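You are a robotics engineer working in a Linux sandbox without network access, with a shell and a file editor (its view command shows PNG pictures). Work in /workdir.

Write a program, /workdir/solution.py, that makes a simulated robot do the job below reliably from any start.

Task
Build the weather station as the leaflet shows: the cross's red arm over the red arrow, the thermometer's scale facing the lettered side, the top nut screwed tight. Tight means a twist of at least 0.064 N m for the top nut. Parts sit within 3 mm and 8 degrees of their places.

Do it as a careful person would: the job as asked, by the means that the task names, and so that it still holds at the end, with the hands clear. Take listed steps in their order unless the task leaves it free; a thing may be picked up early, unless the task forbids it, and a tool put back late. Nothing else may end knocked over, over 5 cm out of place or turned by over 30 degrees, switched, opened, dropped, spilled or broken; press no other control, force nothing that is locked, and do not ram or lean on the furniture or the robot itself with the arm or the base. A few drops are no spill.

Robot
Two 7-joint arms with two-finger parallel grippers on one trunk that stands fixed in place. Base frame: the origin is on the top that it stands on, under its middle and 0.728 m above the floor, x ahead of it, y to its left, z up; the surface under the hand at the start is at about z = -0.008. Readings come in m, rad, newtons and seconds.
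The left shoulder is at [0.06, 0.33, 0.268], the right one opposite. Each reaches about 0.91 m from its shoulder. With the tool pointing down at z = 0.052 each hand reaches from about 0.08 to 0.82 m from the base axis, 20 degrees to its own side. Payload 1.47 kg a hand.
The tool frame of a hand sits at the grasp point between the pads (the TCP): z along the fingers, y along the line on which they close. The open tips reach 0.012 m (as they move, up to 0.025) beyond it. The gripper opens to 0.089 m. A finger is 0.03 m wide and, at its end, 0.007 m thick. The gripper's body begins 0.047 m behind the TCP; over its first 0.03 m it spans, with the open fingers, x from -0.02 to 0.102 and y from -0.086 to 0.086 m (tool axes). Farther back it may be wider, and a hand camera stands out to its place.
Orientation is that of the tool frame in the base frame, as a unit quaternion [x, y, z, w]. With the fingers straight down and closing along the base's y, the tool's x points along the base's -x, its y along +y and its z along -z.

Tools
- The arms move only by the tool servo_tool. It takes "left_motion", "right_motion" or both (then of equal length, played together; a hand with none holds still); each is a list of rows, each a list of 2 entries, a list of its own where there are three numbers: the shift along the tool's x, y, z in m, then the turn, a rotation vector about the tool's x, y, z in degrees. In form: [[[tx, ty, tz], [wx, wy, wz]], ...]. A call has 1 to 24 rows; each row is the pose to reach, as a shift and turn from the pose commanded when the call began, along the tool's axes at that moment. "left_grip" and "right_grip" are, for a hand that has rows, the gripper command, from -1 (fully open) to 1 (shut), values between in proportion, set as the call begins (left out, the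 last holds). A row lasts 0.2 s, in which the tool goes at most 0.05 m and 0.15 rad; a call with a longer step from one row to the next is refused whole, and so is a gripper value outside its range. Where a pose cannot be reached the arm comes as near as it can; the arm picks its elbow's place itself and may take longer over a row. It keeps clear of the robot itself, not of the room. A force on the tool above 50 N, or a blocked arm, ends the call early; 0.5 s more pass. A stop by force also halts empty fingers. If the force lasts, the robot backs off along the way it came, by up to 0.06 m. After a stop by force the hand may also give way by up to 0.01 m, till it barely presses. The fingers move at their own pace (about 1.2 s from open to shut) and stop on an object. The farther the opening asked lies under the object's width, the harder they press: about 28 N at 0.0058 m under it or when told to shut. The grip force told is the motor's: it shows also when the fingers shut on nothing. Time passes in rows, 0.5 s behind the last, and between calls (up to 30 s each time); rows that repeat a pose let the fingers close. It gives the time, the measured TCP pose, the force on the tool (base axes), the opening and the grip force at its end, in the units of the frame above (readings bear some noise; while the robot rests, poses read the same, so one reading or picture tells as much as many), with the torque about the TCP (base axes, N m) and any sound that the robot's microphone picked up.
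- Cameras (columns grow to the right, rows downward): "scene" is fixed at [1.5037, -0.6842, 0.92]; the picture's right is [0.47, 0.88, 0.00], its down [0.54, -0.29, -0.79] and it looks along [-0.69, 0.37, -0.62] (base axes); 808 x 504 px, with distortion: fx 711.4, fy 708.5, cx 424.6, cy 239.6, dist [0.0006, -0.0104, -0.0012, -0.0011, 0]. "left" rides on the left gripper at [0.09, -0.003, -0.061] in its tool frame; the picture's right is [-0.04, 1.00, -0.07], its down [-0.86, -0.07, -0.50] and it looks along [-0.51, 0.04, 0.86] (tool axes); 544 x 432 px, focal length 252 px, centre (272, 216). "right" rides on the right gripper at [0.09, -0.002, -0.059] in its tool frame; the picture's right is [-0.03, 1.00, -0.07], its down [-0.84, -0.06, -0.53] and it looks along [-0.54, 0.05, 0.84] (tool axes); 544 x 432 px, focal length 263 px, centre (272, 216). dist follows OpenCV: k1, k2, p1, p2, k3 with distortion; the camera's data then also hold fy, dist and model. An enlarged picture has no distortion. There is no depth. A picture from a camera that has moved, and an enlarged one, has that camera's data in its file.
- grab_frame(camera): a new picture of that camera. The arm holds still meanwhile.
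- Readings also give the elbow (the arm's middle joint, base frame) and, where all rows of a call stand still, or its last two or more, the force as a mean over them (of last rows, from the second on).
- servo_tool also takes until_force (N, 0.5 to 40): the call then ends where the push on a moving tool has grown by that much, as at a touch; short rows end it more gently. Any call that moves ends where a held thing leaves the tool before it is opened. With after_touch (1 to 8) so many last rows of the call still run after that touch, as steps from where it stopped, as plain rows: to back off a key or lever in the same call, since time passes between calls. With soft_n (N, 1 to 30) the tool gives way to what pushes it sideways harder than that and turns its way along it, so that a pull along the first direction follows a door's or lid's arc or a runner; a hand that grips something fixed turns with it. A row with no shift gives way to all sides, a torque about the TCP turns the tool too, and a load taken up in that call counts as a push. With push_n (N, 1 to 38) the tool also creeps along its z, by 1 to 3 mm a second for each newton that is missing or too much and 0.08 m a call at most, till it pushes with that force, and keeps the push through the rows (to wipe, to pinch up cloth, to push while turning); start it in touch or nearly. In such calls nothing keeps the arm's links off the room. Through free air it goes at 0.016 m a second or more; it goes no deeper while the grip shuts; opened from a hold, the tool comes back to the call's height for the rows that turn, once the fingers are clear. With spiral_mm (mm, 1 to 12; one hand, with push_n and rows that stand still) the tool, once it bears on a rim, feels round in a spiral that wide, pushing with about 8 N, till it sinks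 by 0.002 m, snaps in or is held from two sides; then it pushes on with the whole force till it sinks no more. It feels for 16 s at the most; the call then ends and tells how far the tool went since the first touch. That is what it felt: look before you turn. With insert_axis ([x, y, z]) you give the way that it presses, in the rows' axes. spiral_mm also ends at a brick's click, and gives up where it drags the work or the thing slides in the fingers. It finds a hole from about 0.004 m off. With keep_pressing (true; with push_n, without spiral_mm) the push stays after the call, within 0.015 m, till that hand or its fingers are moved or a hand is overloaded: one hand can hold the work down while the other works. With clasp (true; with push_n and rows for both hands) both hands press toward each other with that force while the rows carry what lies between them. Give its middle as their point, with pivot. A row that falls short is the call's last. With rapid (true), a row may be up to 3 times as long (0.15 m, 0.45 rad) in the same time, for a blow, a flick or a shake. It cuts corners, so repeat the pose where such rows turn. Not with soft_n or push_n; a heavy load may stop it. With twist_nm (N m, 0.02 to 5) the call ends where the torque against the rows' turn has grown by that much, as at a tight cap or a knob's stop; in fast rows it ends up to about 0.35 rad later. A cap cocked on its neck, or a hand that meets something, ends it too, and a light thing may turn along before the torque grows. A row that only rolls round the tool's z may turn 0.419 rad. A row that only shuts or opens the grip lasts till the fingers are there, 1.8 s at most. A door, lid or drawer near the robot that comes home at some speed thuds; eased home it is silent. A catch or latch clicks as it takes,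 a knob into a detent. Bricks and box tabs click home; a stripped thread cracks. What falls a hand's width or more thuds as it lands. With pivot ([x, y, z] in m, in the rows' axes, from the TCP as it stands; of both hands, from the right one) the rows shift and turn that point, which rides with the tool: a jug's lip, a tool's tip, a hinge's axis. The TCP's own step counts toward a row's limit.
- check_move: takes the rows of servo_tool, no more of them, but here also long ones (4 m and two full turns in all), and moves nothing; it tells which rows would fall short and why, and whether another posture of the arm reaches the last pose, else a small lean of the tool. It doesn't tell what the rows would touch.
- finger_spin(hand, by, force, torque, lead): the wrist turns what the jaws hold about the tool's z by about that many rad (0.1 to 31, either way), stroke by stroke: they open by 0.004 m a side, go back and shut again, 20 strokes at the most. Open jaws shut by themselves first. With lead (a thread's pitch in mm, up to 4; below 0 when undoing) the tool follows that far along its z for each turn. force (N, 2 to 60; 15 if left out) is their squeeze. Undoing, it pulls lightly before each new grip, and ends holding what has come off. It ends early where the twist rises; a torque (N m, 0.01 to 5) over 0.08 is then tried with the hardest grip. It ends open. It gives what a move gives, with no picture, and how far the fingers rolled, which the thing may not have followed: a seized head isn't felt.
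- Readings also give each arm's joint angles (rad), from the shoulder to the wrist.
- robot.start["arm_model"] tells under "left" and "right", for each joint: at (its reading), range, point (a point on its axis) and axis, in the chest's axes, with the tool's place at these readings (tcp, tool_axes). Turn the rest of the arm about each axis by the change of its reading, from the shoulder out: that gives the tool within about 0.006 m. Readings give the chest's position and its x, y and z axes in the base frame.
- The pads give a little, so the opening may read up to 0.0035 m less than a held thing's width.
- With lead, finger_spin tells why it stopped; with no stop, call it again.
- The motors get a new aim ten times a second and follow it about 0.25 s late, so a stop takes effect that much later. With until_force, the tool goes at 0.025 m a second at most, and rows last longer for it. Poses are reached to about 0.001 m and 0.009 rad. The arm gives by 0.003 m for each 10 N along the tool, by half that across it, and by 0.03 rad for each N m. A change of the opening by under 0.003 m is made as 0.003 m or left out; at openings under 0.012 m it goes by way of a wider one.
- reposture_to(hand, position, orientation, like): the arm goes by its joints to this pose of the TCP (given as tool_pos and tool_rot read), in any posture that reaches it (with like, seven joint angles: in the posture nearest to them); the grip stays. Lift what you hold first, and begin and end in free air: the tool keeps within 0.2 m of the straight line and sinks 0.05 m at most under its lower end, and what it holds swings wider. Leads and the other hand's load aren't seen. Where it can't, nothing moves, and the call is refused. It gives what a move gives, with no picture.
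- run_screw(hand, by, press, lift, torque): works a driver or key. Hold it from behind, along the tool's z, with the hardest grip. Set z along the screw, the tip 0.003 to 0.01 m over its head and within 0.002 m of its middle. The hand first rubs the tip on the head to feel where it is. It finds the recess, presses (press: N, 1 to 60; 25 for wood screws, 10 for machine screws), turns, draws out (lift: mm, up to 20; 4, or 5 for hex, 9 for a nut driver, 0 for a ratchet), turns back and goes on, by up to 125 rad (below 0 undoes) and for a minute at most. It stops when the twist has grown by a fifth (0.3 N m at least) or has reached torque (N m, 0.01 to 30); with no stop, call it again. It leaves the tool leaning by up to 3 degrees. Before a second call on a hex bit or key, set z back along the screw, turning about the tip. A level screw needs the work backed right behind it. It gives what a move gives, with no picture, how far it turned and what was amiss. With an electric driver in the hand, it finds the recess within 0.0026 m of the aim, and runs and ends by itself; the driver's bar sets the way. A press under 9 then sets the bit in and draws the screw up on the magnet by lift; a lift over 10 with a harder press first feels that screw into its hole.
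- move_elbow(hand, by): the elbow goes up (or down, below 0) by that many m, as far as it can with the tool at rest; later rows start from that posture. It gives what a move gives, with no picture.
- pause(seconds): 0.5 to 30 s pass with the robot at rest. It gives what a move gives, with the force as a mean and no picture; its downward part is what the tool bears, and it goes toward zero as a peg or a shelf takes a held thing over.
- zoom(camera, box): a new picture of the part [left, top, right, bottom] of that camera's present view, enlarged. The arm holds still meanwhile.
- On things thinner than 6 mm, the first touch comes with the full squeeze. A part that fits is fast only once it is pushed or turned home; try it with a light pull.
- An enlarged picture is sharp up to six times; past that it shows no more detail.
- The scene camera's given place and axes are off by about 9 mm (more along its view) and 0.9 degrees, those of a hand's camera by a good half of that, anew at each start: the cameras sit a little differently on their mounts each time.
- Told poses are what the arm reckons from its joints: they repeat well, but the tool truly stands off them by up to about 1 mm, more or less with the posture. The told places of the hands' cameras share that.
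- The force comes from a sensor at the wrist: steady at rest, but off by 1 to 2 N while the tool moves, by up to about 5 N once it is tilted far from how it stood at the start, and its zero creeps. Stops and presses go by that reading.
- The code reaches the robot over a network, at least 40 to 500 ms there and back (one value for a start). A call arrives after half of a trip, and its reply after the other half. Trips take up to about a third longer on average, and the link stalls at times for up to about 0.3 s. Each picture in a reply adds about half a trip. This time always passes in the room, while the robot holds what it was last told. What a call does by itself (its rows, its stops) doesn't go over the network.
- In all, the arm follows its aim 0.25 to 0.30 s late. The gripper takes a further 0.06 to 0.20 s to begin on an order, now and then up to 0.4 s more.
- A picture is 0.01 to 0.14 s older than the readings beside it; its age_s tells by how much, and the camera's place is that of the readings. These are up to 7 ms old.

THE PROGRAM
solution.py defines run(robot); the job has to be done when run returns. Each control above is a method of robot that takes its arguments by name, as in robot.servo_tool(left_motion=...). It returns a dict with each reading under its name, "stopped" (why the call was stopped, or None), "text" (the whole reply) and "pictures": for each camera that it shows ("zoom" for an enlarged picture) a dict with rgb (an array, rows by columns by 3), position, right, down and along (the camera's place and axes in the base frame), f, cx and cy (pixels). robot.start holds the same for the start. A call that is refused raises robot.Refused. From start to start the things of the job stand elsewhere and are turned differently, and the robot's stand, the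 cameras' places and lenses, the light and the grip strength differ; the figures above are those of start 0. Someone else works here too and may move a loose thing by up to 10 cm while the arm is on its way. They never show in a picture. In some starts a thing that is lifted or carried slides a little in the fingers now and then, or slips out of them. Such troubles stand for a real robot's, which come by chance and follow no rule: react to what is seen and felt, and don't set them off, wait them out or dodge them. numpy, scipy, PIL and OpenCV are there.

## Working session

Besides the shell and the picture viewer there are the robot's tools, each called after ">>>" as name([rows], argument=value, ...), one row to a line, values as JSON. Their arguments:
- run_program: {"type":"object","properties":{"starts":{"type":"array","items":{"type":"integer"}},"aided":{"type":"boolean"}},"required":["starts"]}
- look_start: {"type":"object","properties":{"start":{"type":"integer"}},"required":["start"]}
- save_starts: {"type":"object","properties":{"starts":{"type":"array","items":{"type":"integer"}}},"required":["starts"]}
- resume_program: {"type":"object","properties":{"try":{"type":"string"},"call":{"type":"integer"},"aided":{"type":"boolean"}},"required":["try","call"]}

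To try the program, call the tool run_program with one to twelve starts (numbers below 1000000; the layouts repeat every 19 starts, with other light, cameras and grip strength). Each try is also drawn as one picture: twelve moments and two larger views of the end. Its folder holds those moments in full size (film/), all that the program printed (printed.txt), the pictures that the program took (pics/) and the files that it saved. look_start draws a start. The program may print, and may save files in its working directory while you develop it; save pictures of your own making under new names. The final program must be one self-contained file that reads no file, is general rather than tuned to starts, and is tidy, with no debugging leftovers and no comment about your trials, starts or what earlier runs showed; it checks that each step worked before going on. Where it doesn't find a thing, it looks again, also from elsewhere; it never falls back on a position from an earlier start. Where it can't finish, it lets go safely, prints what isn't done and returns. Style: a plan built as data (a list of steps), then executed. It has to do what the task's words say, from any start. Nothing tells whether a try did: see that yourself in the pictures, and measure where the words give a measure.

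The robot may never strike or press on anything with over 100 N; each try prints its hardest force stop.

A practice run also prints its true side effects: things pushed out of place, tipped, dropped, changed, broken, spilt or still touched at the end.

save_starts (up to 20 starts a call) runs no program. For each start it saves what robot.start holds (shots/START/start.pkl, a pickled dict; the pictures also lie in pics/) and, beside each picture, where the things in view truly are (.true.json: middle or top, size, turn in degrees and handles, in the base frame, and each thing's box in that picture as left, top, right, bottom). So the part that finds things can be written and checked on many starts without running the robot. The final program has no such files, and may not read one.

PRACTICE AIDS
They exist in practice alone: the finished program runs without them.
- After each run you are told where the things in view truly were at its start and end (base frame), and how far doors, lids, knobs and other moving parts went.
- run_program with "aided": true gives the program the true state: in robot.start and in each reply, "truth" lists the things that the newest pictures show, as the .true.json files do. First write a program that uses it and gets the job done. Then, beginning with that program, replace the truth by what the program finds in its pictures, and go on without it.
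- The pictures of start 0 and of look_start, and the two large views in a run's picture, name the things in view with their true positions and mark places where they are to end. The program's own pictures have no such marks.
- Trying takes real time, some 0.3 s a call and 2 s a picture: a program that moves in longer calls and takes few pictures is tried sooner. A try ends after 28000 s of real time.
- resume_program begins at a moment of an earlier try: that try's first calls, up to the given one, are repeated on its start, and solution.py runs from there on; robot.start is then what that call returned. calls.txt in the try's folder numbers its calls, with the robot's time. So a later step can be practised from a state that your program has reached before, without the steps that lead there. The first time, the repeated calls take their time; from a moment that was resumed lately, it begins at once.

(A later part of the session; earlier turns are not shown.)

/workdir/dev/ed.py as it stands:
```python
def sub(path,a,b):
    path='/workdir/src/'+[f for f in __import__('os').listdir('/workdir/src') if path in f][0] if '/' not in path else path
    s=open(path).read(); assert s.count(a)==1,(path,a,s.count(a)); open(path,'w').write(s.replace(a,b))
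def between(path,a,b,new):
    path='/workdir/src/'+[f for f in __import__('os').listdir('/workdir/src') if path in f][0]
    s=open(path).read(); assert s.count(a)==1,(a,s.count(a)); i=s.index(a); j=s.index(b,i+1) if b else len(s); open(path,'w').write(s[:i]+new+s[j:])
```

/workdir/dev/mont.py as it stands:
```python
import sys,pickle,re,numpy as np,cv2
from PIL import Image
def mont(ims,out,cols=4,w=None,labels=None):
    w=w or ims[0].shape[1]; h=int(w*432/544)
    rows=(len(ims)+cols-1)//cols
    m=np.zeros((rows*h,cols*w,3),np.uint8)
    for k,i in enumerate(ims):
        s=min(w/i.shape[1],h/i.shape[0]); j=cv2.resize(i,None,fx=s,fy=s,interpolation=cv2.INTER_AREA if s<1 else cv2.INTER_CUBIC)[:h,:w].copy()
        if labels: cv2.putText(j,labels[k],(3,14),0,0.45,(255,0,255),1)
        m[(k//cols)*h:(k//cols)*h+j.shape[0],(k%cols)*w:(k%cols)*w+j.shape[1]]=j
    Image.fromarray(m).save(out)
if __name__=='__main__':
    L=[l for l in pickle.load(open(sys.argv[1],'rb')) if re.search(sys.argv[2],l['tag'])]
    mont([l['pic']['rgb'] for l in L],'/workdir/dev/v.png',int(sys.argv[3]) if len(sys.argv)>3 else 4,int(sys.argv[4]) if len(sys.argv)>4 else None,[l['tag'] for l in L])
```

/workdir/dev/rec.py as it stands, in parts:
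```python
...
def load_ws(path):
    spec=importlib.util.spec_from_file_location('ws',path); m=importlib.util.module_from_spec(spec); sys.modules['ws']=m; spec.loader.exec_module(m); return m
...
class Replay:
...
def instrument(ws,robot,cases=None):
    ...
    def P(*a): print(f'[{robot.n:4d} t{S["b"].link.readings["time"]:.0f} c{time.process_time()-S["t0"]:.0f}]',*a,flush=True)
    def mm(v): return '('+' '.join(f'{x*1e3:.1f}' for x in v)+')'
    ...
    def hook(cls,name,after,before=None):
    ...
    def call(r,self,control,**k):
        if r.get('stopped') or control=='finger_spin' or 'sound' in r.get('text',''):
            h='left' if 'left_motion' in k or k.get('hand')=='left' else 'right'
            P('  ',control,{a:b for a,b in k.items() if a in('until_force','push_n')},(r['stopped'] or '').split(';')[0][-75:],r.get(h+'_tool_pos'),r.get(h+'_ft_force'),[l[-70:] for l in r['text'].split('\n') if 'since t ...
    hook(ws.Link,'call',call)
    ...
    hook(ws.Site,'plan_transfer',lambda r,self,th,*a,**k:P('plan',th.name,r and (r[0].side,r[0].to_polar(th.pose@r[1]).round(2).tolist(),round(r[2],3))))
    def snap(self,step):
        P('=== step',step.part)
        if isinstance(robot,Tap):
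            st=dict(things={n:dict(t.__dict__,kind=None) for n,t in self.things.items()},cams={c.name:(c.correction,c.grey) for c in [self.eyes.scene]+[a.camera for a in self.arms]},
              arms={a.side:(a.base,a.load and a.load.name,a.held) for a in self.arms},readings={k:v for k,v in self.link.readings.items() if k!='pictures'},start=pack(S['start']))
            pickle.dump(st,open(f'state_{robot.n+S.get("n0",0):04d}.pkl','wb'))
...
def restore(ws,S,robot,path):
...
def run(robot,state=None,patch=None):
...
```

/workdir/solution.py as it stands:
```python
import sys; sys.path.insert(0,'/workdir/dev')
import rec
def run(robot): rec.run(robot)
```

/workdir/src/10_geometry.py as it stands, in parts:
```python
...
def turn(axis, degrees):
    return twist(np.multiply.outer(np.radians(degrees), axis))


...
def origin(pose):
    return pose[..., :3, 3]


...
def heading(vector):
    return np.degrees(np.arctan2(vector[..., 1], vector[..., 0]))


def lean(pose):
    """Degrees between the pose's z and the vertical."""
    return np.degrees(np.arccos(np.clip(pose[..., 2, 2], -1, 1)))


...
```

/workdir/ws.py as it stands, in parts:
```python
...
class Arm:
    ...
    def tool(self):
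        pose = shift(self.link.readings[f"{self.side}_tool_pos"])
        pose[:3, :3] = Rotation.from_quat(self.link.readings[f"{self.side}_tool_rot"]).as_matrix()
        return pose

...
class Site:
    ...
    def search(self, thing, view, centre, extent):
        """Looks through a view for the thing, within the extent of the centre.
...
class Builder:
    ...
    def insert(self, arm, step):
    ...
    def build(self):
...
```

```bash
cd /workdir && sed -i "s/(r\['stopped'\] or '').split(';')\[0\]\[-75:\]/(r['stopped'] or '').split(';')[0].split('): ')[-1].replace('the force on the tool changed by as much as was asked','touch')[:70]/" dev/rec.py; cat > dev/lg.sh <<'E'
#!/bin/bash
# lg.sh RUN [from-regex] [n]
sed -e "s/servo_tool //; s/ [a-z0-9 (]*hand): the force on the tool changed by as much as was asked/ touch/" /workdir/runs/$1/out.txt | awk -v p="${2:-.}" '$0~p{f=1} f' | head -${3:-200} | cut -c1-200
E
chmod +x dev/lg.sh; dev/lg.sh 012_start16 "=== step mast" 120
```

```text
[  26 t59 c7] === step mast
[  26 t59 c7] plan mast ('left', [-55.99, 0.65, 0.13, 116.81, -0.28, 0.06], 0.026)
[  30 t68 c7] track mast 0.88 (0.3 -2.2 -0.0) (-0.1 -0.2 -1.0) ERR(-0.6 -0.4 -1.2) yaw-1 tilt0/0
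[  32 t71 c7] track mast 0.87 (-0.1 0.5 0.2) (0.2 -0.0 1.3) ERR(-0.7 -0.1 -1.1) yaw0 tilt0/0
[  39 t82 c8] load mast 0.87 (-0.6 -0.1 1.1) (-0.1 0.6 1.8) ERR(-0.8 -1.1 -2.0) yaw-1 tilt1/0 w 0.0082 28.2
[  39 t82 c8] socket base (-0.2 0.0 -0.5) (0.0 -0.0 0.0) ERR(0.2 -0.3 -1.7) yaw-0 tilt0/0
[  43 t90 c8]    {'until_force': 4} touch [0.5092, -0.0053, 0.1389] [0.1, 0.0, 0.3] []
[  46 t94 c8] seated mast 0.91 (-0.1 -0.0 -0.2) (0.4 -0.2 0.7) ERR(-1.2 -0.8 -1.8) yaw-1 tilt0/0
The mast is in its place.
[  46 t94 c8] === step cross
[  46 t94 c9] plan cross ('right', [-2.8, 0.39, 0.03, 49.84, -0.02, 0.1], 0.044)
[  55 t120 c9] calib right (-0.9 -1.3 4.9) (0.2 0.0 -0.1) [74. 79. 72.] (508.7 -6.5 27.3) ERR(0.7 -0.5 -0.7) yaw-0 tilt0/0
[  59 t130 c10] track cross 0.79 (3.0 -2.1 0.1) (-0.0 -0.1 0.0) ERR(-0.3 -0.1 -0.6) yaw-0 tilt0/0
[  61 t134 c10] track cross 0.77 (0.1 0.0 0.2) (-0.0 0.0 -0.0) ERR(-0.2 -0.1 -0.4) yaw-0 tilt0/0
[  68 t146 c10] load cross 0.73 (-0.1 -0.0 -0.5) (-0.0 -0.3 0.2) ERR(-0.1 0.0 0.8) yaw-0 tilt0/0 w 0.0258 27.7
[  68 t146 c10] socket mast (0.5 0.2 -0.0) (-0.0 0.2 -1.2) ERR(-0.1 -0.8 -1.4) yaw-3 tilt0/0
[  75 t161 c10] seated cross 0.79 (0.1 -0.0 1.4) (-0.7 0.0 1.0) ERR(-0.1 -0.7 0.0) yaw-0 tilt0/0
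The cross is in its place.
[  75 t161 c10] === step lower spacer
[  75 t161 c11] plan lower spacer ('right', [17.28, 0.47, 0.03, 87.11, 0.02, -0.0], 0.036)
[  78 t166 c11] track lower spacer 0.64 (1.4 -1.1 0.2) (-0.0 -0.0 0.0) ERR(0.2 -0.5 -0.5) yaw0 tilt0/0
[  80 t170 c11] track lower spacer 0.92 (0.1 0.1 0.3) (-0.0 -0.0 0.0) ERR(0.3 -0.4 -0.2) yaw0 tilt0/0
[  87 t181 c11] load lower spacer 0.92 (0.5 0.0 -0.2) (0.1 -0.5 0.0) ERR(0.1 -0.1 0.9) yaw-0 tilt0/0 w 0.018 18.3
[  87 t181 c11] socket mast (0.6 0.1 -0.0) (-0.0 0.3 -2.3) ERR(1.1 -0.9 -1.4) yaw-3 tilt0/0
[  91 t188 c11]    {'until_force': 4} touch [0.5093, -0.0078, 0.1826] [-0.3, 0.3, -0.4] []
[  95 t215 c11] seated lower spacer 0.73 (0.3 0.6 0.6) (-1.1 -0.3 -0.0) ERR(0.4 -1.1 -0.8) yaw-0 tilt1/0
The lower spacer is in its place.
[  95 t215 c11] === step vane
[  95 t215 c12] plan vane ('right', [1.2, 0.6, 0.03, -95.75, -0.05, 0.07], 0.042)
[  99 t226 c12] track vane 0.95 (2.2 0.8 0.2) (0.1 -0.1 -0.3) ERR(-0.3 -0.4 -0.6) yaw-1 tilt0/0
[ 101 t229 c12] track vane 0.93 (0.0 0.1 0.2) (0.0 -0.0 0.0) ERR(-0.2 -0.3 -0.3) yaw-1 tilt0/0
[ 108 t243 c12] load vane 0.90 (0.8 0.2 -0.2) (-0.4 -0.1 -0.6) ERR(0.6 -0.3 0.7) yaw-1 tilt1/1 w 0.0231 27.3
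[ 108 t243 c12] socket mast (0.7 0.1 0.0) (-0.8 0.0 1.1) ERR(-0.1 0.2 -1.3) yaw0 tilt0/0
[ 112 t250 c12]    {'until_force': 4} touch [0.5079, -0.0038, 0.182] [-0.1, 0.4, 0.3] []
[ 114 t269 c12]    {'until_force': 4} touch [0.508, -0.0044, 0.1816] [-0.2, 0.3, 0.7] []
[ 116 t288 c12]    {'until_force': 4} touch [0.5084, -0.0058, 0.1817] [-0.4, 0.4, 0.6] []
Trouble: the vane did not go home
[ 117 t290 c12] === step vane
[ 120 t292 c13] load vane 0.55 (0.1 6.1 5.8) (0.1 15.1 0.5) ERR(-6.5 -0.8 -6.4) yaw8 tilt15/7 w 0.0224 25.5
Trouble: the vane has moved in the fingers
[ 121 t295 c13] === step vane
[ 124 t297 c13] load vane 0.60 (3.8 -5.2 -7.9) (-0.2 -5.9 3.6) ERR(0.5 -2.4 1.4) yaw5 tilt7/9 w 0.0224 24.9
Trouble: the vane has moved in the fingers
[ 124 t297 c13] === step vane
[ 127 t300 c14] load vane 0.83 (-1.7 -0.7 1.0) (1.5 -1.9 4.7) ERR(0.5 -1.3 0.1) yaw1 tilt3/4 w 0.0224 25.2
Trouble: the vane has moved in the fingers
[ 128 t302 c14] === step vane
[ 131 t304 c14] load vane 0.86 (-0.4 -0.3 0.2) (0.8 -0.4 0.5) ERR(0.8 -0.4 0.1) yaw0 tilt1/1 w 0.0224 25.0
[ 131 t304 c14] socket mast (0.6 0.2 -0.0) (-0.6 0.1 1.2) ERR(-0.1 0.0 -1.4) yaw2 tilt0/0
[ 135 t312 c14]    {'until_force': 4} touch [0.5095, -0.0064, 0.1813] [-0.1, 0.1, 0.6] []
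[ 137 t330 c14]    {'until_force': 4} touch [0.5123, -0.006, 0.1813] [-0.3, 0.1, 0.6] []
[ 138 t341 c14]    {'push_n': 8} d in row 3 (right hand): it sank and bears again, or is held from two sides [0.5135, -0.0082, 0.1322] [-0.4, 0.3, 1.1] ['the right tool went since the first touch: [0.
[ 139 t343 c14]    {'until_force': 4} touch [0.5138, -0.008, 0.1322] [-0.3, 0.7, 0.7] []
Trouble: the vane did not go home
[ 140 t346 c14] === step vane
[ 143 t348 c15] load vane 0.86 (-0.1 -0.0 0.1) (0.2 0.1 -0.0) ERR(0.5 -0.6 0.5) yaw-0 tilt1/1 w 0.0224 25.0
[ 143 t348 c15] socket mast (0.2 0.2 0.0) (-0.6 0.0 0.2) ERR(0.4 0.1 -1.3) yaw1 tilt0/0
[ 147 t355 c15]    {'until_force': 4} touch [0.5094, -0.0059, 0.1901] [-0.3, 0.3, 0.5] []
[ 149 t374 c15]    {'until_force': 4} touch [0.5101, -0.006, 0.1902] [-0.1, 0.5, 0.8] []
[ 151 t392 c15]    {'until_force': 4} touch [0.5091, -0.0073, 0.1903] [0.1, 0.1, 0.6] []
Trouble: the vane did not go home
[ 152 t394 c15] === step vane
[ 155 t396 c16] load vane 0.87 (0.0 0.0 -0.2) (-0.1 0.2 -0.2) ERR(0.3 -0.8 0.4) yaw-1 tilt0/0 w 0.0224 24.9
[ 155 t396 c16] socket mast (0.7 0.2 -0.0) (-0.8 0.0 1.2) ERR(-0.1 0.2 -1.4) yaw2 tilt0/0
[ 159 t404 c16]    {'until_force': 4} touch [0.5101, -0.0056, 0.181] [-0.2, 0.2, 0.6] []
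[ 161 t422 c16]    {'until_force': 4} touch [0.5122, -0.0048, 0.1812] [0.1, 0.3, 1.0] []
[ 163 t441 c16]    {'until_force': 4} touch [0.5127, -0.0053, 0.1812] [-0.1, 0.3, 0.7] []
Trouble: the vane did not go home
[ 164 t444 c16] === step vane
[ 167 t445 c16] load vane 0.86 (0.0 -0.0 0.1) (-0.1 0.1 -0.1) ERR(0.3 -0.5 0.9) yaw-1 tilt1/0 w 0.0224 24.9
[ 167 t445 c16] socket mast (0.6 0.3 -0.0) (-0.8 0.0 0.4) ERR(-0.3 0.3 -1.4) yaw2 tilt0/0
[ 171 t453 c16]    {'until_force': 4} touch [0.5097, -0.0055, 0.181] [0.0, 0.4, 0.5] []
[ 172 t461 c16]    {'push_n': 8} d in row 3 (right hand): it sank and bears again, or is held from two sides [0.5116, -0.0059, 0.1318] [-0.3, 0.4, 0.9] ['the right tool went since the first touch: [0.
[ 175 t465 c16] seated vane 0.93 (0.4 0.0 0.2) (0.6 0.6 0.4) ERR(0.0 -0.2 -1.2) yaw-0 tilt0/0
The vane is in its place.
[ 175 t465 c16] === step upper spacer
[ 175 t465 c16] plan upper spacer ('left', [-15.07, 0.42, 0.03, -0.53, -0.01, 0.02], 0.036)
[ 179 t476 c17] track upper spacer 0.95 (0.6 -0.7 0.1) (0.0 0.0 0.0) ERR(0.4 -0.1 -1.1) yaw0 tilt0/0
[ 181 t480 c17] track upper spacer 0.95 (0.1 0.1 0.1) (-0.0 -0.0 0.0) ERR(0.5 -0.0 -0.9) yaw0 tilt0/0
[ 188 t491 c17] load upper spacer 0.91 (-0.8 -0.5 0.2) (-0.2 0.0 0.3) ERR(0.2 0.2 -0.8) yaw-0 tilt0/0 w 0.018 20.8
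[ 188 t491 c17] socket mast (0.9 0.5 0.0) (-0.7 0.1 1.0) ERR(-0.2 0.6 -1.8) yaw2 tilt0/0
[ 192 t498 c17]    {'until_force': 4} touch [0.5081, -0.0063, 0.1821] [0.5, 0.4, 0.8] []
[ 193 t503 c17]    {'push_n': 8} ed in row 3 (left hand): it sank and bears again, or is held from two sides [0.5107, -0.0078, 0.1489] [0.4, 0.2, 1.2] ['the left tool went since the first touch: [0.00
[ 196 t506 c17] seated upper spacer 0.88 (-0.0 -0.6 -0.2) (0.6 -0.0 0.0) ERR(-0.4 0.2 -1.0) yaw-0 tilt0/0
The upper spacer is in its place.
[ 196 t506 c17] === step rotor
[ 196 t506 c17] plan rotor ('left', [-1.64, 0.57, 0.03, -8.64, -0.0, -0.06], 0.042)
[ 199 t512 c18] track rotor 0.84 (0.6 4.9 0.1) (-0.0 0.1 -0.3) ERR(1.1 -1.1 -0.1) yaw0 tilt0/0
[ 201 t516 c18] track rotor 0.83 (0.3 0.2 -0.3) (-0.0 0.1 -0.1) ERR(1.4 -1.0 -0.4) yaw0 tilt0/0
[ 208 t530 c18] load rotor 0.77 (-0.4 -1.1 0.7) (2.3 -0.3 0.8) ERR(1.5 -2.5 -1.7) yaw0 tilt3/0 w 0.0228 21.5
[ 208 t530 c18] socket mast (0.5 0.4 0.0) (-0.1 0.7 -0.2) ERR(0.2 -0.3 -1.8) yaw0 tilt1/0
[ 212 t537 c18]    {'until_force': 4} touch [0.5188, -0.0153, 0.1809] [0.5, 0.0, 0.6] []
[ 214 t556 c18]    {'until_force': 4} touch [0.5211, -0.0155, 0.1803] [0.5, 0.2, -0.2] []
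[ 218 t579 c18] seated rotor 0.81 (-0.2 -0.2 0.4) (0.1 -0.7 -7.3) ERR(0.9 -1.7 -0.4) yaw-0 tilt1/0
The rotor is in its place.
[ 218 t579 c18] === step nut
[ 218 t579 c19] plan nut ('left', [-19.79, 0.57, 0.03, -55.52, -0.04, -0.03], 0.044)
[ 221 t585 c19] track nut 0.93 (0.4 1.6 0.1) (0.0 -0.0 0.0) ERR(-0.0 -0.2 -1.1) yaw0 tilt0/0
[ 223 t588 c19] track nut 0.93 (0.0 -0.1 0.2) (-0.0 -0.0 -0.0) ERR(-0.0 -0.2 -0.9) yaw-0 tilt0/0
[ 230 t600 c19] load nut 0.91 (-0.7 -0.5 0.7) (-0.2 0.3 -0.2) ERR(0.9 -0.3 -0.8) yaw-0 tilt0/1 w 0.0258 27.8
[ 230 t600 c19] socket mast (0.0 -0.1 -0.1) (-0.9 0.6 0.3) ERR(0.6 0.2 -1.9) yaw1 tilt1/0
[ 234 t607 c19]    {'until_force': 4} touch [0.5085, -0.0066, 0.1882] [0.2, 0.1, 0.5] []
[ 235 t672 c20]    finger_spin {}  [0.5083, -0.0065, 0.1855] [0.6, 0.0, -0.2] ['fingers rolled: 17.453']
[ 236 t736 c20]    finger_spin {}  [0.5089, -0.0061, 0.1828] [0.3, 0.1, 0.0] ['fingers rolled: 15.882']
[ 237 t771 c20]    finger_spin {} the twist at the wrist rose to the torque asked for [0.5089, -0.0068, 0.1821] [0.2, 0.0, 0.1] ['fingers rolled: 4.206']
[ 240 t774 c20] seated nut 0.92 (0.1 -0.2 -0.1) (0.4 0.0 -0.0) ERR(0.1 0.5 -1.1) yaw-0 tilt0/0
The nut is in its place.
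[ 240 t774 c20] === step tube
[ 240 t774 c20] plan tube ('left', [4.22, 0.31, 0.07, -49.52, -0.84, -1.37], 0.058)
[ 243 t781 c21] track tube 0.75 (-3.5 2.6 0.2) (1.7 2.5 -0.0) ERR(-0.2 0.4 -0.7) yaw-0 tilt1/0
[ 245 t784 c21] track tube 0.65 (1.3 -1.1 0.4) (-0.8 -1.0 0.0) ERR(0.4 -0.2 -0.3) yaw-0 tilt0/0
[ 253 t801 c22] load tube 0.76 (-4.9 -1.5 3.0) (1.0 -2.1 -0.3) ERR(0.8 3.5 -2.6) yaw0 tilt2/1 w 0.0401 17.1
Trouble: the tube has moved in the fingers
[ 254 t806 c22] === step tube
[ 257 t808 c22] load tube 0.78 (-0.1 -0.1 -0.5) (-0.1 -0.5 -0.0) ERR(1.1 3.7 -2.2) yaw0 tilt0/3 w 0.0401 16.7
[ 257 t808 c22] socket base (0.4 0.1 -0.2) (0.0 0.0 0.0) ERR(-0.3 -0.3 -1.3) yaw-0 tilt0/0
[ 261 t815 c22]    {'until_force': 4} touch [0.5102, -0.1128, 0.1015] [0.3, -0.2, 0.6] []
[ 263 t834 c22]    {'until_force': 4} touch [0.5112, -0.1118, 0.0938] [-0.1, 0.1, -0.4] []
[ 267 t855 c22] seated tube 0.30 (-0.2 0.3 14.6) (-2.6 -0.8 -0.0) ERR(1.7 -5.3 7.6) yaw0 tilt3/35
Trouble: the tube does not sit in its place
```

```bash
cd /workdir && dev/lg.sh 012_start4 "calib" 200 | grep -v "search\|is in its place" | cut -c1-170 | head -100
```

```text
[  15 t21 c1] calib scene (0.4 2.3 -1.5) (0.8 -0.1 0.1) [78. 71. 70.] (435.0 -16.6 31.3) 
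[  23 t44 c5] calib right (-4.5 0.7 1.0) (-0.2 0.3 -0.6) [82. 73. 73.] (434.3 -20.2 31.6) ERR(-0.7 -0.2 0.6) yaw0 tilt0/0
[  25 t50 c6] track tube 0.00 (2.5 -30.4 0.0) (-0.0 -0.0 12.0) ERR(319.7 -617.7 -17.4) yaw-0 tilt90/0
[  35 t78 c6] calib left (2.5 5.3 5.4) (-0.2 1.1 -0.3) [78. 72. 72.] (433.4 -20.5 30.4) ERR(-1.6 -0.5 -0.6) yaw0 tilt0/0
[  37 t83 c6] track tube 0.75 (-2.3 -3.9 -0.8) (1.2 1.0 0.0) ERR(-1.5 0.9 -2.1) yaw0 tilt2/0
[  37 t83 c6] === step mast
[  37 t83 c6] plan mast ('right', [13.9, 0.49, 0.14, 39.08, 0.02, 0.28], 0.026)
[  41 t93 c6] track mast 0.93 (-1.5 -3.1 0.0) (0.2 -0.3 1.1) ERR(-0.4 -1.2 0.5) yaw2 tilt0/0
[  43 t96 c7] track mast 0.91 (-0.2 -0.3 0.2) (0.0 -0.0 0.5) ERR(-0.7 -1.4 0.6) yaw2 tilt0/0
[  50 t106 c7] load mast 0.90 (1.1 -0.3 0.6) (0.3 0.9 0.4) ERR(-0.6 -1.3 -0.3) yaw2 tilt1/0 w 0.0081 23.9
[  50 t106 c7] socket base (-0.5 -0.2 -0.1) (0.0 -0.0 0.0) ERR(-1.2 -0.4 0.4) yaw0 tilt0/0
[  54 t112 c7]    {'until_force': 4} touch [0.4341, -0.0195, 0.1613] [-0.2, 0.1, 0.0] []
[  56 t130 c7]    {'until_force': 4} touch [0.4356, -0.0166, 0.1594] [0.2, 0.3, 0.0] []
[  58 t148 c7]    {'until_force': 4} touch [0.4347, -0.0177, 0.1576] [-0.3, -0.2, 0.3] []
Trouble: the mast did not go home
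[  59 t151 c7] === step mast
[  62 t153 c7] load mast 0.85 (-8.8 0.4 -5.6) (-0.4 -6.3 2.5) ERR(0.0 0.5 1.7) yaw8 tilt6/6 w 0.0081 24.1
Trouble: the mast has moved in the fingers
[  63 t155 c7] === step mast
[  66 t157 c8] load mast 0.87 (-0.9 0.1 1.5) (-0.0 0.8 1.9) ERR(-0.2 -1.7 0.1) yaw5 tilt1/1 w 0.0081 23.2
[  66 t157 c8] socket base (-0.2 -0.4 -0.0) (-0.0 -0.0 0.0) ERR(-0.9 -0.5 0.5) yaw0 tilt0/0
[  70 t163 c8]    {'until_force': 4} touch [0.4335, -0.0213, 0.1564] [0.3, 0.6, 0.2] []
[  71 t166 c8]    {'push_n': 8} d in row 3 (right hand): it sank and bears again, or is held from two sides [0.4341, -0.0208, 0.1397] [-0.3, -0.3, 0.4] ['the right tool w
[  74 t170 c8] seated mast 0.92 (0.0 0.0 -1.1) (0.7 -0.2 -1.1) ERR(-1.2 -1.4 -0.6) yaw1 tilt1/0
[  74 t170 c8] === step cross
[  74 t170 c9] plan cross ('right', [1.73, 0.57, 0.04, 8.69, -0.01, 0.02], 0.044)
[  77 t177 c9] track cross 0.77 (-1.5 -4.7 0.1) (-0.0 -0.0 -0.0) ERR(-1.4 -0.4 0.6) yaw0 tilt0/0
[  79 t180 c9] track cross 0.74 (-0.0 0.2 0.0) (-0.0 -0.0 0.0) ERR(-1.4 -0.3 0.7) yaw0 tilt0/0
[  86 t191 c10] load cross 0.63 (1.2 0.1 -0.5) (0.2 0.3 -0.2) ERR(0.1 0.4 1.4) yaw0 tilt1/1 w 0.026 23.7
[  86 t191 c10] socket mast (0.2 0.3 -0.0) (-0.2 -0.3 -0.2) ERR(-1.4 -0.9 -0.6) yaw1 tilt1/0
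[  93 t204 c10] seated cross 0.72 (0.3 0.1 2.0) (-0.3 0.5 -0.5) ERR(-0.9 -0.6 1.4) yaw1 tilt0/0
[  93 t204 c10] === step lower spacer
[  93 t204 c10] plan lower spacer ('left', [-25.88, 0.53, 0.04, 117.13, 0.01, 0.01], 0.036)
[  97 t216 c10] track lower spacer 0.69 (1.7 -0.9 0.1) (-0.1 0.0 -0.0) ERR(-1.9 -0.9 -0.5) yaw-0 tilt0/0
[  99 t219 c10] track lower spacer 0.72 (0.1 0.1 0.2) (-0.0 0.0 0.0) ERR(-1.8 -0.9 -0.3) yaw-0 tilt0/0
[ 106 t230 c11] load lower spacer 0.78 (-0.5 -0.7 -0.3) (0.3 0.2 -0.4) ERR(-2.5 -0.9 -1.1) yaw0 tilt1/2 w 0.0175 21.1
[ 106 t230 c11] socket mast (-0.6 0.1 -0.0) (-0.2 -0.1 0.2) ERR(-2.8 -1.4 -1.7) yaw1 tilt1/0
[ 110 t236 c11]    {'until_force': 4} touch [0.4328, -0.0223, 0.185] [0.1, 0.1, -0.1] []
[ 114 t262 c11] seated lower spacer 0.83 (0.6 -0.0 0.1) (-0.4 0.6 0.0) ERR(-2.1 -1.4 -1.6) yaw-0 tilt0/0
[ 114 t262 c11] === step vane
[ 114 t262 c11] plan vane ('right', [10.26, 0.71, 0.03, 30.12, 5.03, -8.66], 0.042)
[ 119 t274 c11] track vane 0.91 (0.4 -4.6 0.1) (-0.0 0.0 0.2) ERR(-1.4 0.3 0.6) yaw0 tilt0/0
[ 121 t277 c11] track vane 0.90 (-0.2 -0.3 0.1) (0.0 0.0 -0.0) ERR(-1.6 0.1 0.8) yaw0 tilt0/0
[ 128 t288 c12] load vane 0.80 (0.1 0.2 0.2) (0.0 -0.1 -0.2) ERR(-0.3 -0.7 -0.2) yaw1 tilt1/1 w 0.0231 18.3
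[ 128 t288 c12] socket mast (0.2 -0.0 -0.0) (-0.1 -0.0 0.1) ERR(-1.1 -1.2 -0.6) yaw-1 tilt1/0
[ 132 t296 c12]    {'until_force': 4} touch [0.4323, -0.0244, 0.1359] [-0.1, -0.1, 0.5] []
[ 135 t300 c12] seated vane 0.91 (0.1 0.1 0.1) (-0.2 0.2 0.5) ERR(-1.1 -1.8 -0.5) yaw1 tilt0/0
[ 135 t300 c12] === step upper spacer
[ 135 t300 c12] plan upper spacer ('left', [-61.65, 0.43, 0.04, 122.9, 0.01, -0.01], 0.036)
[ 140 t313 c12] track upper spacer 0.93 (-0.3 1.8 -0.1) (0.0 0.1 0.0) ERR(-2.1 -0.5 -0.7) yaw-0 tilt0/0
[ 142 t316 c13] track upper spacer 0.94 (-0.0 0.1 0.1) (0.0 -0.0 -0.0) ERR(-2.1 -0.5 -0.6) yaw-0 tilt0/0
[ 149 t326 c13] load upper spacer 0.77 (-0.1 -0.7 -0.1) (-0.0 -0.5 -0.0) ERR(-2.4 -0.3 -1.0) yaw0 tilt0/1 w 0.0172 16.8
[ 149 t326 c13] socket mast (-0.7 0.2 -0.1) (-0.3 0.1 0.8) ERR(-2.6 -1.1 -1.7) yaw0 tilt0/0
[ 153 t334 c13]    {'until_force': 4} touch [0.433, -0.0227, 0.1522] [0.5, 0.2, 0.9] []
[ 156 t338 c13] seated upper spacer 0.90 (0.3 0.1 -0.2) (-0.4 0.4 0.0) ERR(-2.3 -1.2 -1.9) yaw-0 tilt0/0
[ 156 t338 c13] === step rotor
[ 156 t338 c13] plan rotor ('right', [65.27, 0.55, 0.03, 22.75, 0.01, 0.0], 0.042)
[ 161 t352 c14] track rotor 0.93 (0.8 3.9 -0.0) (-0.0 -0.0 -0.6) ERR(0.3 -1.0 0.5) yaw0 tilt0/0
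[ 163 t354 c14] track rotor 0.90 (0.1 -0.0 -0.1) (0.0 -0.0 0.1) ERR(0.4 -1.0 0.4) yaw0 tilt0/0
[ 170 t366 c15] load rotor 0.83 (1.3 0.0 1.0) (-0.0 1.7 -2.8) ERR(0.1 -0.8 -0.9) yaw-0 tilt2/1 w 0.0227 14.7
[ 170 t366 c15] socket mast (0.3 0.6 -0.1) (-0.1 -0.1 0.1) ERR(-0.9 -0.7 -0.6) yaw-1 tilt1/0
[ 174 t372 c15]    {'until_force': 4} touch [0.4285, -0.0328, 0.1938] [0.0, -0.3, -0.3] []
[ 178 t394 c15] seated rotor 0.85 (0.6 -0.0 -1.3) (-0.1 0.7 5.4) ERR(-0.2 -2.7 -1.9) yaw1 tilt1/0
[ 178 t394 c15] === step nut
[ 178 t394 c15] plan nut ('right', [79.09, 0.51, 0.03, 72.16, -0.03, 0.02], 0.044)
[ 181 t401 c15] track nut 0.95 (3.9 3.0 0.1) (0.1 0.1 0.0) ERR(0.4 -0.5 0.6) yaw-0 tilt0/0
[ 183 t404 c15] track nut 0.95 (0.1 0.0 0.4) (0.0 -0.0 0.0) ERR(0.5 -0.5 1.0) yaw-0 tilt0/0
[ 190 t415 c16] load nut 0.86 (-0.7 0.3 0.4) (0.0 0.3 0.6) ERR(0.1 -0.3 0.7) yaw0 tilt1/1 w 0.026 23.5
[ 190 t415 c16] socket mast (0.3 -0.1 0.0) (-0.2 0.6 0.4) ERR(-0.2 -1.2 -0.5) yaw-0 tilt1/0
[ 194 t421 c16]    {'until_force': 4} touch [0.4356, -0.0214, 0.1929] [-0.1, -0.2, -0.9] []
[ 196 t502 c16]    finger_spin {}  [0.4363, -0.0213, 0.1873] [0.2, -0.2, 0.0] ['fingers rolled: 19.548']
[ 197 t564 c16]    finger_spin {}  [0.4376, -0.0219, 0.1853] [-0.1, -0.6, -0.1] ['fingers rolled: 15.882']
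[ 198 t589 c16]    finger_spin {} the twist at the wrist rose to the torque asked for [0.438, -0.0215, 0.184] [0.0, -0.4, -0.3] ['fingers rolled: 2.426']
[ 201 t592 c16] seated nut 0.94 (0.3 1.2 2.1) (-1.3 -0.5 0.0) ERR(0.5 -0.4 2.6) yaw-0 tilt1/0
[ 201 t592 c16] === step tube
[ 201 t592 c18] plan tube ('right', [87.4, 0.56, 0.06, -117.26, 27.77, -14.9], 0.058)
[ 204 t599 c18] track tube 0.64 (-9.0 -0.3 0.8) (0.1 2.6 -0.0) ERR(-6.9 2.2 -0.2) yaw-0 tilt4/0
[ 206 t602 c18] track tube 0.58 (1.6 -0.6 1.2) (0.2 0.0 -0.0) ERR(-5.4 1.5 1.0) yaw0 tilt4/0
Trouble: the jaws did not close on the tube
[ 211 t610 c18] === step tube
[ 211 t610 c20] plan tube ('left', [-82.77, 0.1, 0.07, 6.56, -8.35, 41.65], 0.058)
[ 216 t626 c20] track tube 0.55 (5.6 10.1 -2.0) (-0.2 -2.0 0.0) ERR(-3.0 10.0 -2.0) yaw0 tilt2/0
Trouble: the tube has to be taken another way
[ 217 t629 c20] === step tube
[ 217 t629 c22] plan tube ('right', [87.92, 0.57, 0.06, -132.79, 23.77, -21.58], 0.058)
[ 222 t644 c22] track tube 0.62 (-5.5 -8.5 0.9) (0.7 1.7 0.0) ERR(-5.4 2.8 -0.0) yaw-0 tilt4/0
[ 224 t647 c22] track tube 0.51 (3.5 -1.7 0.5) (-2.0 -3.5 -0.0) ERR(-4.2 2.4 0.6) yaw-0 tilt0/0
[ 232 t662 c23] load tube 0.42 (1.7 -0.0 16.2) (-0.3 -12.8 1.0) ERR(3.6 -7.7 5.2) yaw0 tilt13/0 w 0.0387 18.0
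Trouble: the tube has moved in the fingers
[ 233 t665 c23] === step tube
[ 236 t667 c23] load tube 0.53 (1.3 -0.1 1.6) (0.1 2.9 -0.0) ERR(2.8 -5.9 5.1) yaw0 tilt3/13 w 0.0387 18.2
[ 236 t667 c23] socket base (0.4 -0.5 0.0) (0.0 0.0 -0.0) ERR(-0.3 -0.6 0.6) yaw0 tilt0/0
[ 240 t673 c23]    {'until_force': 4} touch [0.519, -0.0892, 0.1139] [0.8, -0.2, -0.6] []
[ 241 t685 c23]    {'push_n': 8} d in row 3 (right hand): it sank and bears again, or is held from two sides [0.5208, -0.0917, 0.1063] [0.8, -1.3, -0.1] ['the right tool 
[ 242 t686 c23]    {'until_force': 4} touch [0.5209, -0.0917, 0.106] [0.3, -1.4, -0.3] []
[ 246 t707 c23] seated tube 0.53 (-0.2 -0.0 4.7) (-1.3 -0.1 0.0) ERR(1.4 -3.2 4.7) yaw0 tilt1/0
Trouble: the tube does not sit in its place
[ 247 t710 c23] === step tube
[ 247 t710 c24] plan tube ('right', [28.33, 0.52, 0.09, -111.11, -1.18, 0.55], 0.058)
[ 250 t714 c24] track tube 0.73 (-0.5 1.6 -3.1) (-0.5 -0.6 -0.0) ERR(0.5 -1.3 1.6) yaw0 tilt2/0
```

View /workdir/runs/012_start4/film.png

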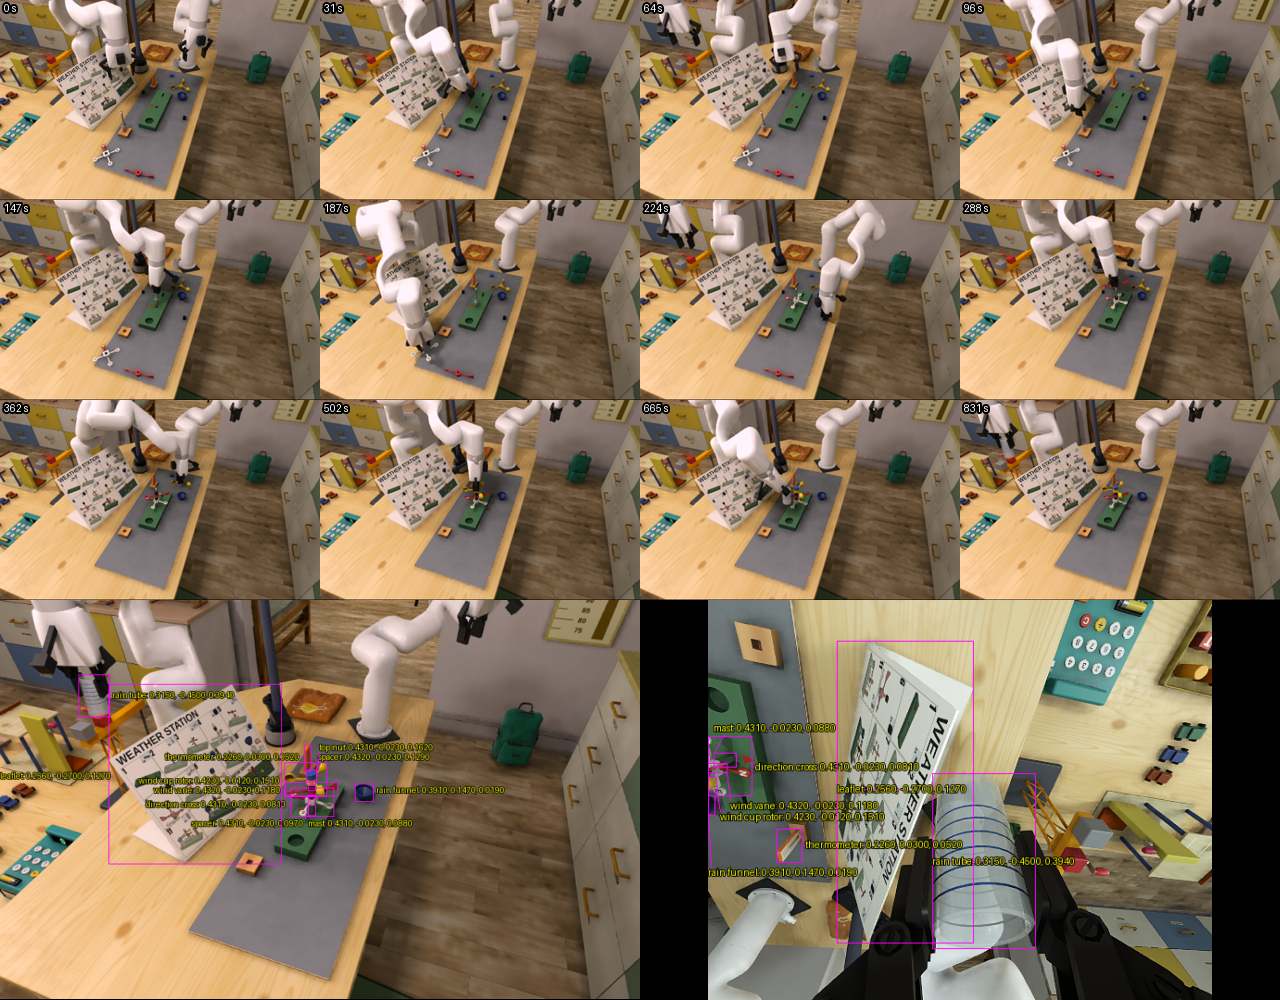

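```bash
cd /workdir && python3 - <<'E'
import sys; sys.path.insert(0,'dev')
from ed import *
sub('dev/rec.py','''    def snap(self,step):''','''    hook(ws.Builder,'aim',lambda r,self,arm,step:S.update(seat=r[0],way=step.way),lambda *a:S.update(seat=None))
    def sv(r,arm,poses,*a,**k):
        if arm.load and S.get('seat') is not None:
            o=inv(S['seat'])@arm.tool@arm.held; d=ws.origin(o); dt=ws.turn(ws.Z,-ws.heading((inv(S['seat'])@arm.tool)[:3,0]))[:3,:3]@d
            if d[2]-S['way']<.02 and norm(d[:2])<.01: P('     off',mm([*dt[:2],d[2]-S['way']]),f'lean{ws.lean(o):.1f}',list(k),'STOP' if r else '',arm.link.readings[arm.side+'_ft_force'] if k else '')
    hook(ws.Arm,'servo',sv)
    def snap(self,step):''')
sub('dev/rec.py',"if r.get('stopped') or control","if (r.get('stopped') and not(S.get('seat') is not None and any(a.load for a in S['b'].arms) and 'as much as was asked' in r['stopped'])) or control")
E
cat > dev/relog.py <<'E'
import sys,re,glob; sys.path.insert(0,'/workdir/dev')
import rec
d='/workdir/runs/'+sys.argv[1]; ws=rec.load_ws(d+'/ws_used.py'); r=rec.Replay(d); S=rec.instrument(ws,r)
try:
    m=re.search(r"state='(.*?)'",open(d+'/solution.py').read())
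    rec.restore(ws,S,r,m[1]).build() if m else ws.run(r)
except rec.End: pass
E
for s in 16 4 3; do python3 dev/relog.py 012_start$s | grep "off\|=== step" | sed 's/^\[[^]]*\]//; s/push_n.*axis/SPIRAL/; s/until_force/F/; s/lean[0-9.]*//;s/ *off//; s/\[[-0-9., ]*\]//g' | tr -d '\n' | sed 's/=== step/\n/g' | cut -c1-230 | awk 'NF>3' | head -14; done
```

```text
 mast (-0.1 -0.6 11.8)     (-0.1 0.4 4.4)     (-0.6 -0.5 -18.3)  ['F'] STOP  
 cross (0.0 -0.1 12.4)     (0.3 -0.0 4.1)     (0.2 0.4 -78.9)  ['F']   
 lower spacer (-0.7 -0.0 12.1)     (0.2 -0.3 3.9)     (0.5 -0.0 -7.8)  ['F'] STOP  (1.6 -1.3 -77.1)  ['SPIRAL']   
 vane (0.7 -0.0 12.3)     (-0.4 -0.1 3.6)     (-0.7 0.2 -7.4)  ['F'] STOP  (-0.1 1.0 -7.5)  ['SPIRAL']   (0.0 0.2 -7.8)  ['F'] STOP  (1.5 0.4 -7.7)  ['SPIRAL']   (1.4 -0.1 -7.7)  ['F'] STOP  
 vane (-0.7 0.2 11.7)     (0.3 0.6 5.0)     (0.1 0.0 -7.3)  ['F'] STOP  (1.6 2.5 -7.4)  ['SPIRAL']   (1.6 2.6 -7.3)  ['F'] STOP  (3.6 2.1 -56.4)  ['SPIRAL'] STOP  (3.8 2.4 -56.4)  ['F'] STOP  
 vane (0.1 -0.1 11.7)     (0.3 0.5 4.7)     (0.2 0.6 1.4)  ['F'] STOP  (0.4 1.1 1.5)  ['SPIRAL']   (0.6 1.2 1.5)  ['F'] STOP  (0.6 -0.2 1.1)  ['SPIRAL']   (1.0 -0.4 1.6)  ['F'] STOP  
 vane (0.2 -0.1 11.6)     (0.2 0.4 4.5)     (0.3 0.8 -7.5)  ['F'] STOP  (0.6 2.1 -7.4)  ['SPIRAL']   (1.0 3.2 -7.3)  ['F'] STOP  (1.3 3.6 -7.4)  ['SPIRAL']   (1.7 3.4 -7.3)  ['F'] STOP  
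 vane (-0.1 -0.1 12.5)     (-0.0 -0.0 3.8)     (0.1 0.7 -7.5)  ['F'] STOP  (1.3 1.9 -56.7)  ['SPIRAL'] STOP  
 upper spacer (-0.4 -0.6 11.7)     (-0.5 -0.4 4.2)     (-0.3 -0.7 -8.3)  ['F'] STOP  (2.7 0.0 -41.5)  ['SPIRAL'] STOP  
 rotor (0.0 -0.1 11.7)     (-0.6 0.1 4.7)     (0.0 -0.3 -8.9)  ['F'] STOP  (2.1 0.9 -9.3)  ['SPIRAL']   (2.1 1.2 -9.6)  ['F'] STOP  (3.8 2.0 -29.1)  ['SPIRAL']   
 nut (-0.5 0.3 12.8)     (0.3 -0.5 3.3)     (0.8 -0.1 -0.4)  ['F'] STOP  
 tube (-0.1 0.3 12.6)     (-0.0 -0.8 3.8)     (0.1 -0.3 -1.7)  ['F'] STOP  (-0.5 2.0 -9.2)  ['SPIRAL']   (-0.6 1.5 -9.4)  ['F'] STOP  (-4.5 -2.1 -18.0)  ['SPIRAL']   
 mast (0.0 -0.2 11.7)     (-0.9 0.7 4.2)     (-0.6 0.7 -0.5)  ['F'] STOP  (2.9 2.4 -2.0)  ['SPIRAL']   (2.7 1.5 -2.4)  ['F'] STOP  (3.8 4.4 -3.8)  ['SPIRAL']   (0.7 3.3 -4.2)  ['F'] STOP  
 mast (-0.7 -0.5 11.6)     (0.3 0.6 4.0)     (0.7 -0.2 -1.7)  ['F'] STOP  (-0.2 -0.4 -18.5)  ['SPIRAL'] STOP  
 cross (-0.1 0.8 12.2)     (0.5 -0.5 3.6)     (0.3 0.0 -78.9)  ['F']   
 lower spacer (-0.0 0.2 12.3)     (-0.4 -0.2 3.9)     (-0.4 -0.4 -8.0)  ['F'] STOP  (-1.6 -1.3 -74.6)  ['SPIRAL']   
 vane (-0.1 0.0 12.6)     (0.4 0.3 3.6)     (0.7 0.1 -57.3)  ['F'] STOP  
 upper spacer (0.2 0.3 12.6)     (0.2 0.0 3.8)     (-0.7 -0.5 -41.0)  ['F'] STOP  
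 rotor (0.5 0.2 11.8)     (0.2 -0.0 3.9)     (0.2 -0.4 -0.7)  ['F'] STOP  (2.0 -0.3 -27.4)  ['SPIRAL']   
 nut (1.0 1.3 12.4)     (-0.5 -0.9 4.0)     (-0.4 -0.8 0.2)  ['F'] STOP  (-0.6 -2.1 -3.0)  ['SPIRAL']   
 tube (-0.6 0.0 11.4)     (0.5 0.1 4.5)     (0.9 0.7 -4.9)  ['F'] STOP  (3.4 1.1 -12.5)  ['SPIRAL'] STOP  (3.5 1.0 -12.8)  ['F'] STOP  (5.6 1.8 -17.5)  ['SPIRAL']   
 tube (0.3 0.1 11.5)     (-0.6 -0.5 4.5)     (-0.6 -0.5 3.3)  ['F'] STOP  (-1.1 -1.6 -0.6)  ['SPIRAL']   (-2.5 -1.0 -1.7)  ['F'] STOP  (-4.5 -1.8 -4.9)  ['SPIRAL']   (-4.3 -1.9 -5.2)  ['F'] STOP  
 tube (0.1 -0.5 12.2)     (0.1 0.7 4.2)     (-0.2 0.7 0.0)  ['F'] STOP  (1.9 0.3 -2.6)  ['SPIRAL']   (1.6 0.1 -3.2)  ['F'] STOP  (6.2 -1.5 -4.6)  ['SPIRAL']   (6.5 -1.4 -5.0)  ['F'] STOP 
 mast (-0.1 0.3 11.3)     (-0.4 -0.0 4.5)     (0.8 0.4 -15.2)  ['F'] STOP  (1.8 0.6 -16.0)  ['SPIRAL']   (1.5 0.2 -16.1)  ['F'] STOP  (1.3 0.4 -17.1)  ['SPIRAL']   
 cross (0.6 -0.2 12.0)     (-0.6 -0.0 4.2)     (-0.5 -0.4 -79.6)  ['F']   
 lower spacer (-0.2 -0.3 12.2)     (0.6 0.8 4.1)     (0.6 0.7 -7.6)  ['F'] STOP  (0.4 1.8 -7.5)  ['SPIRAL']   (0.7 1.4 -8.0)  ['F'] STOP  (1.3 -1.1 -73.2)  ['SPIRAL'] STOP  
 vane (-0.4 0.4 12.2)     (-0.1 0.5 3.7)     (0.2 -0.3 -56.8)  ['F'] STOP  
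```

```bash
cd /workdir
python3 dev/rp.py 012_start16,012_start4 "^(37|204|206|232|243|245|253|250) (track|load) tube" 4 480 0.006
```

```text
(no output)
```

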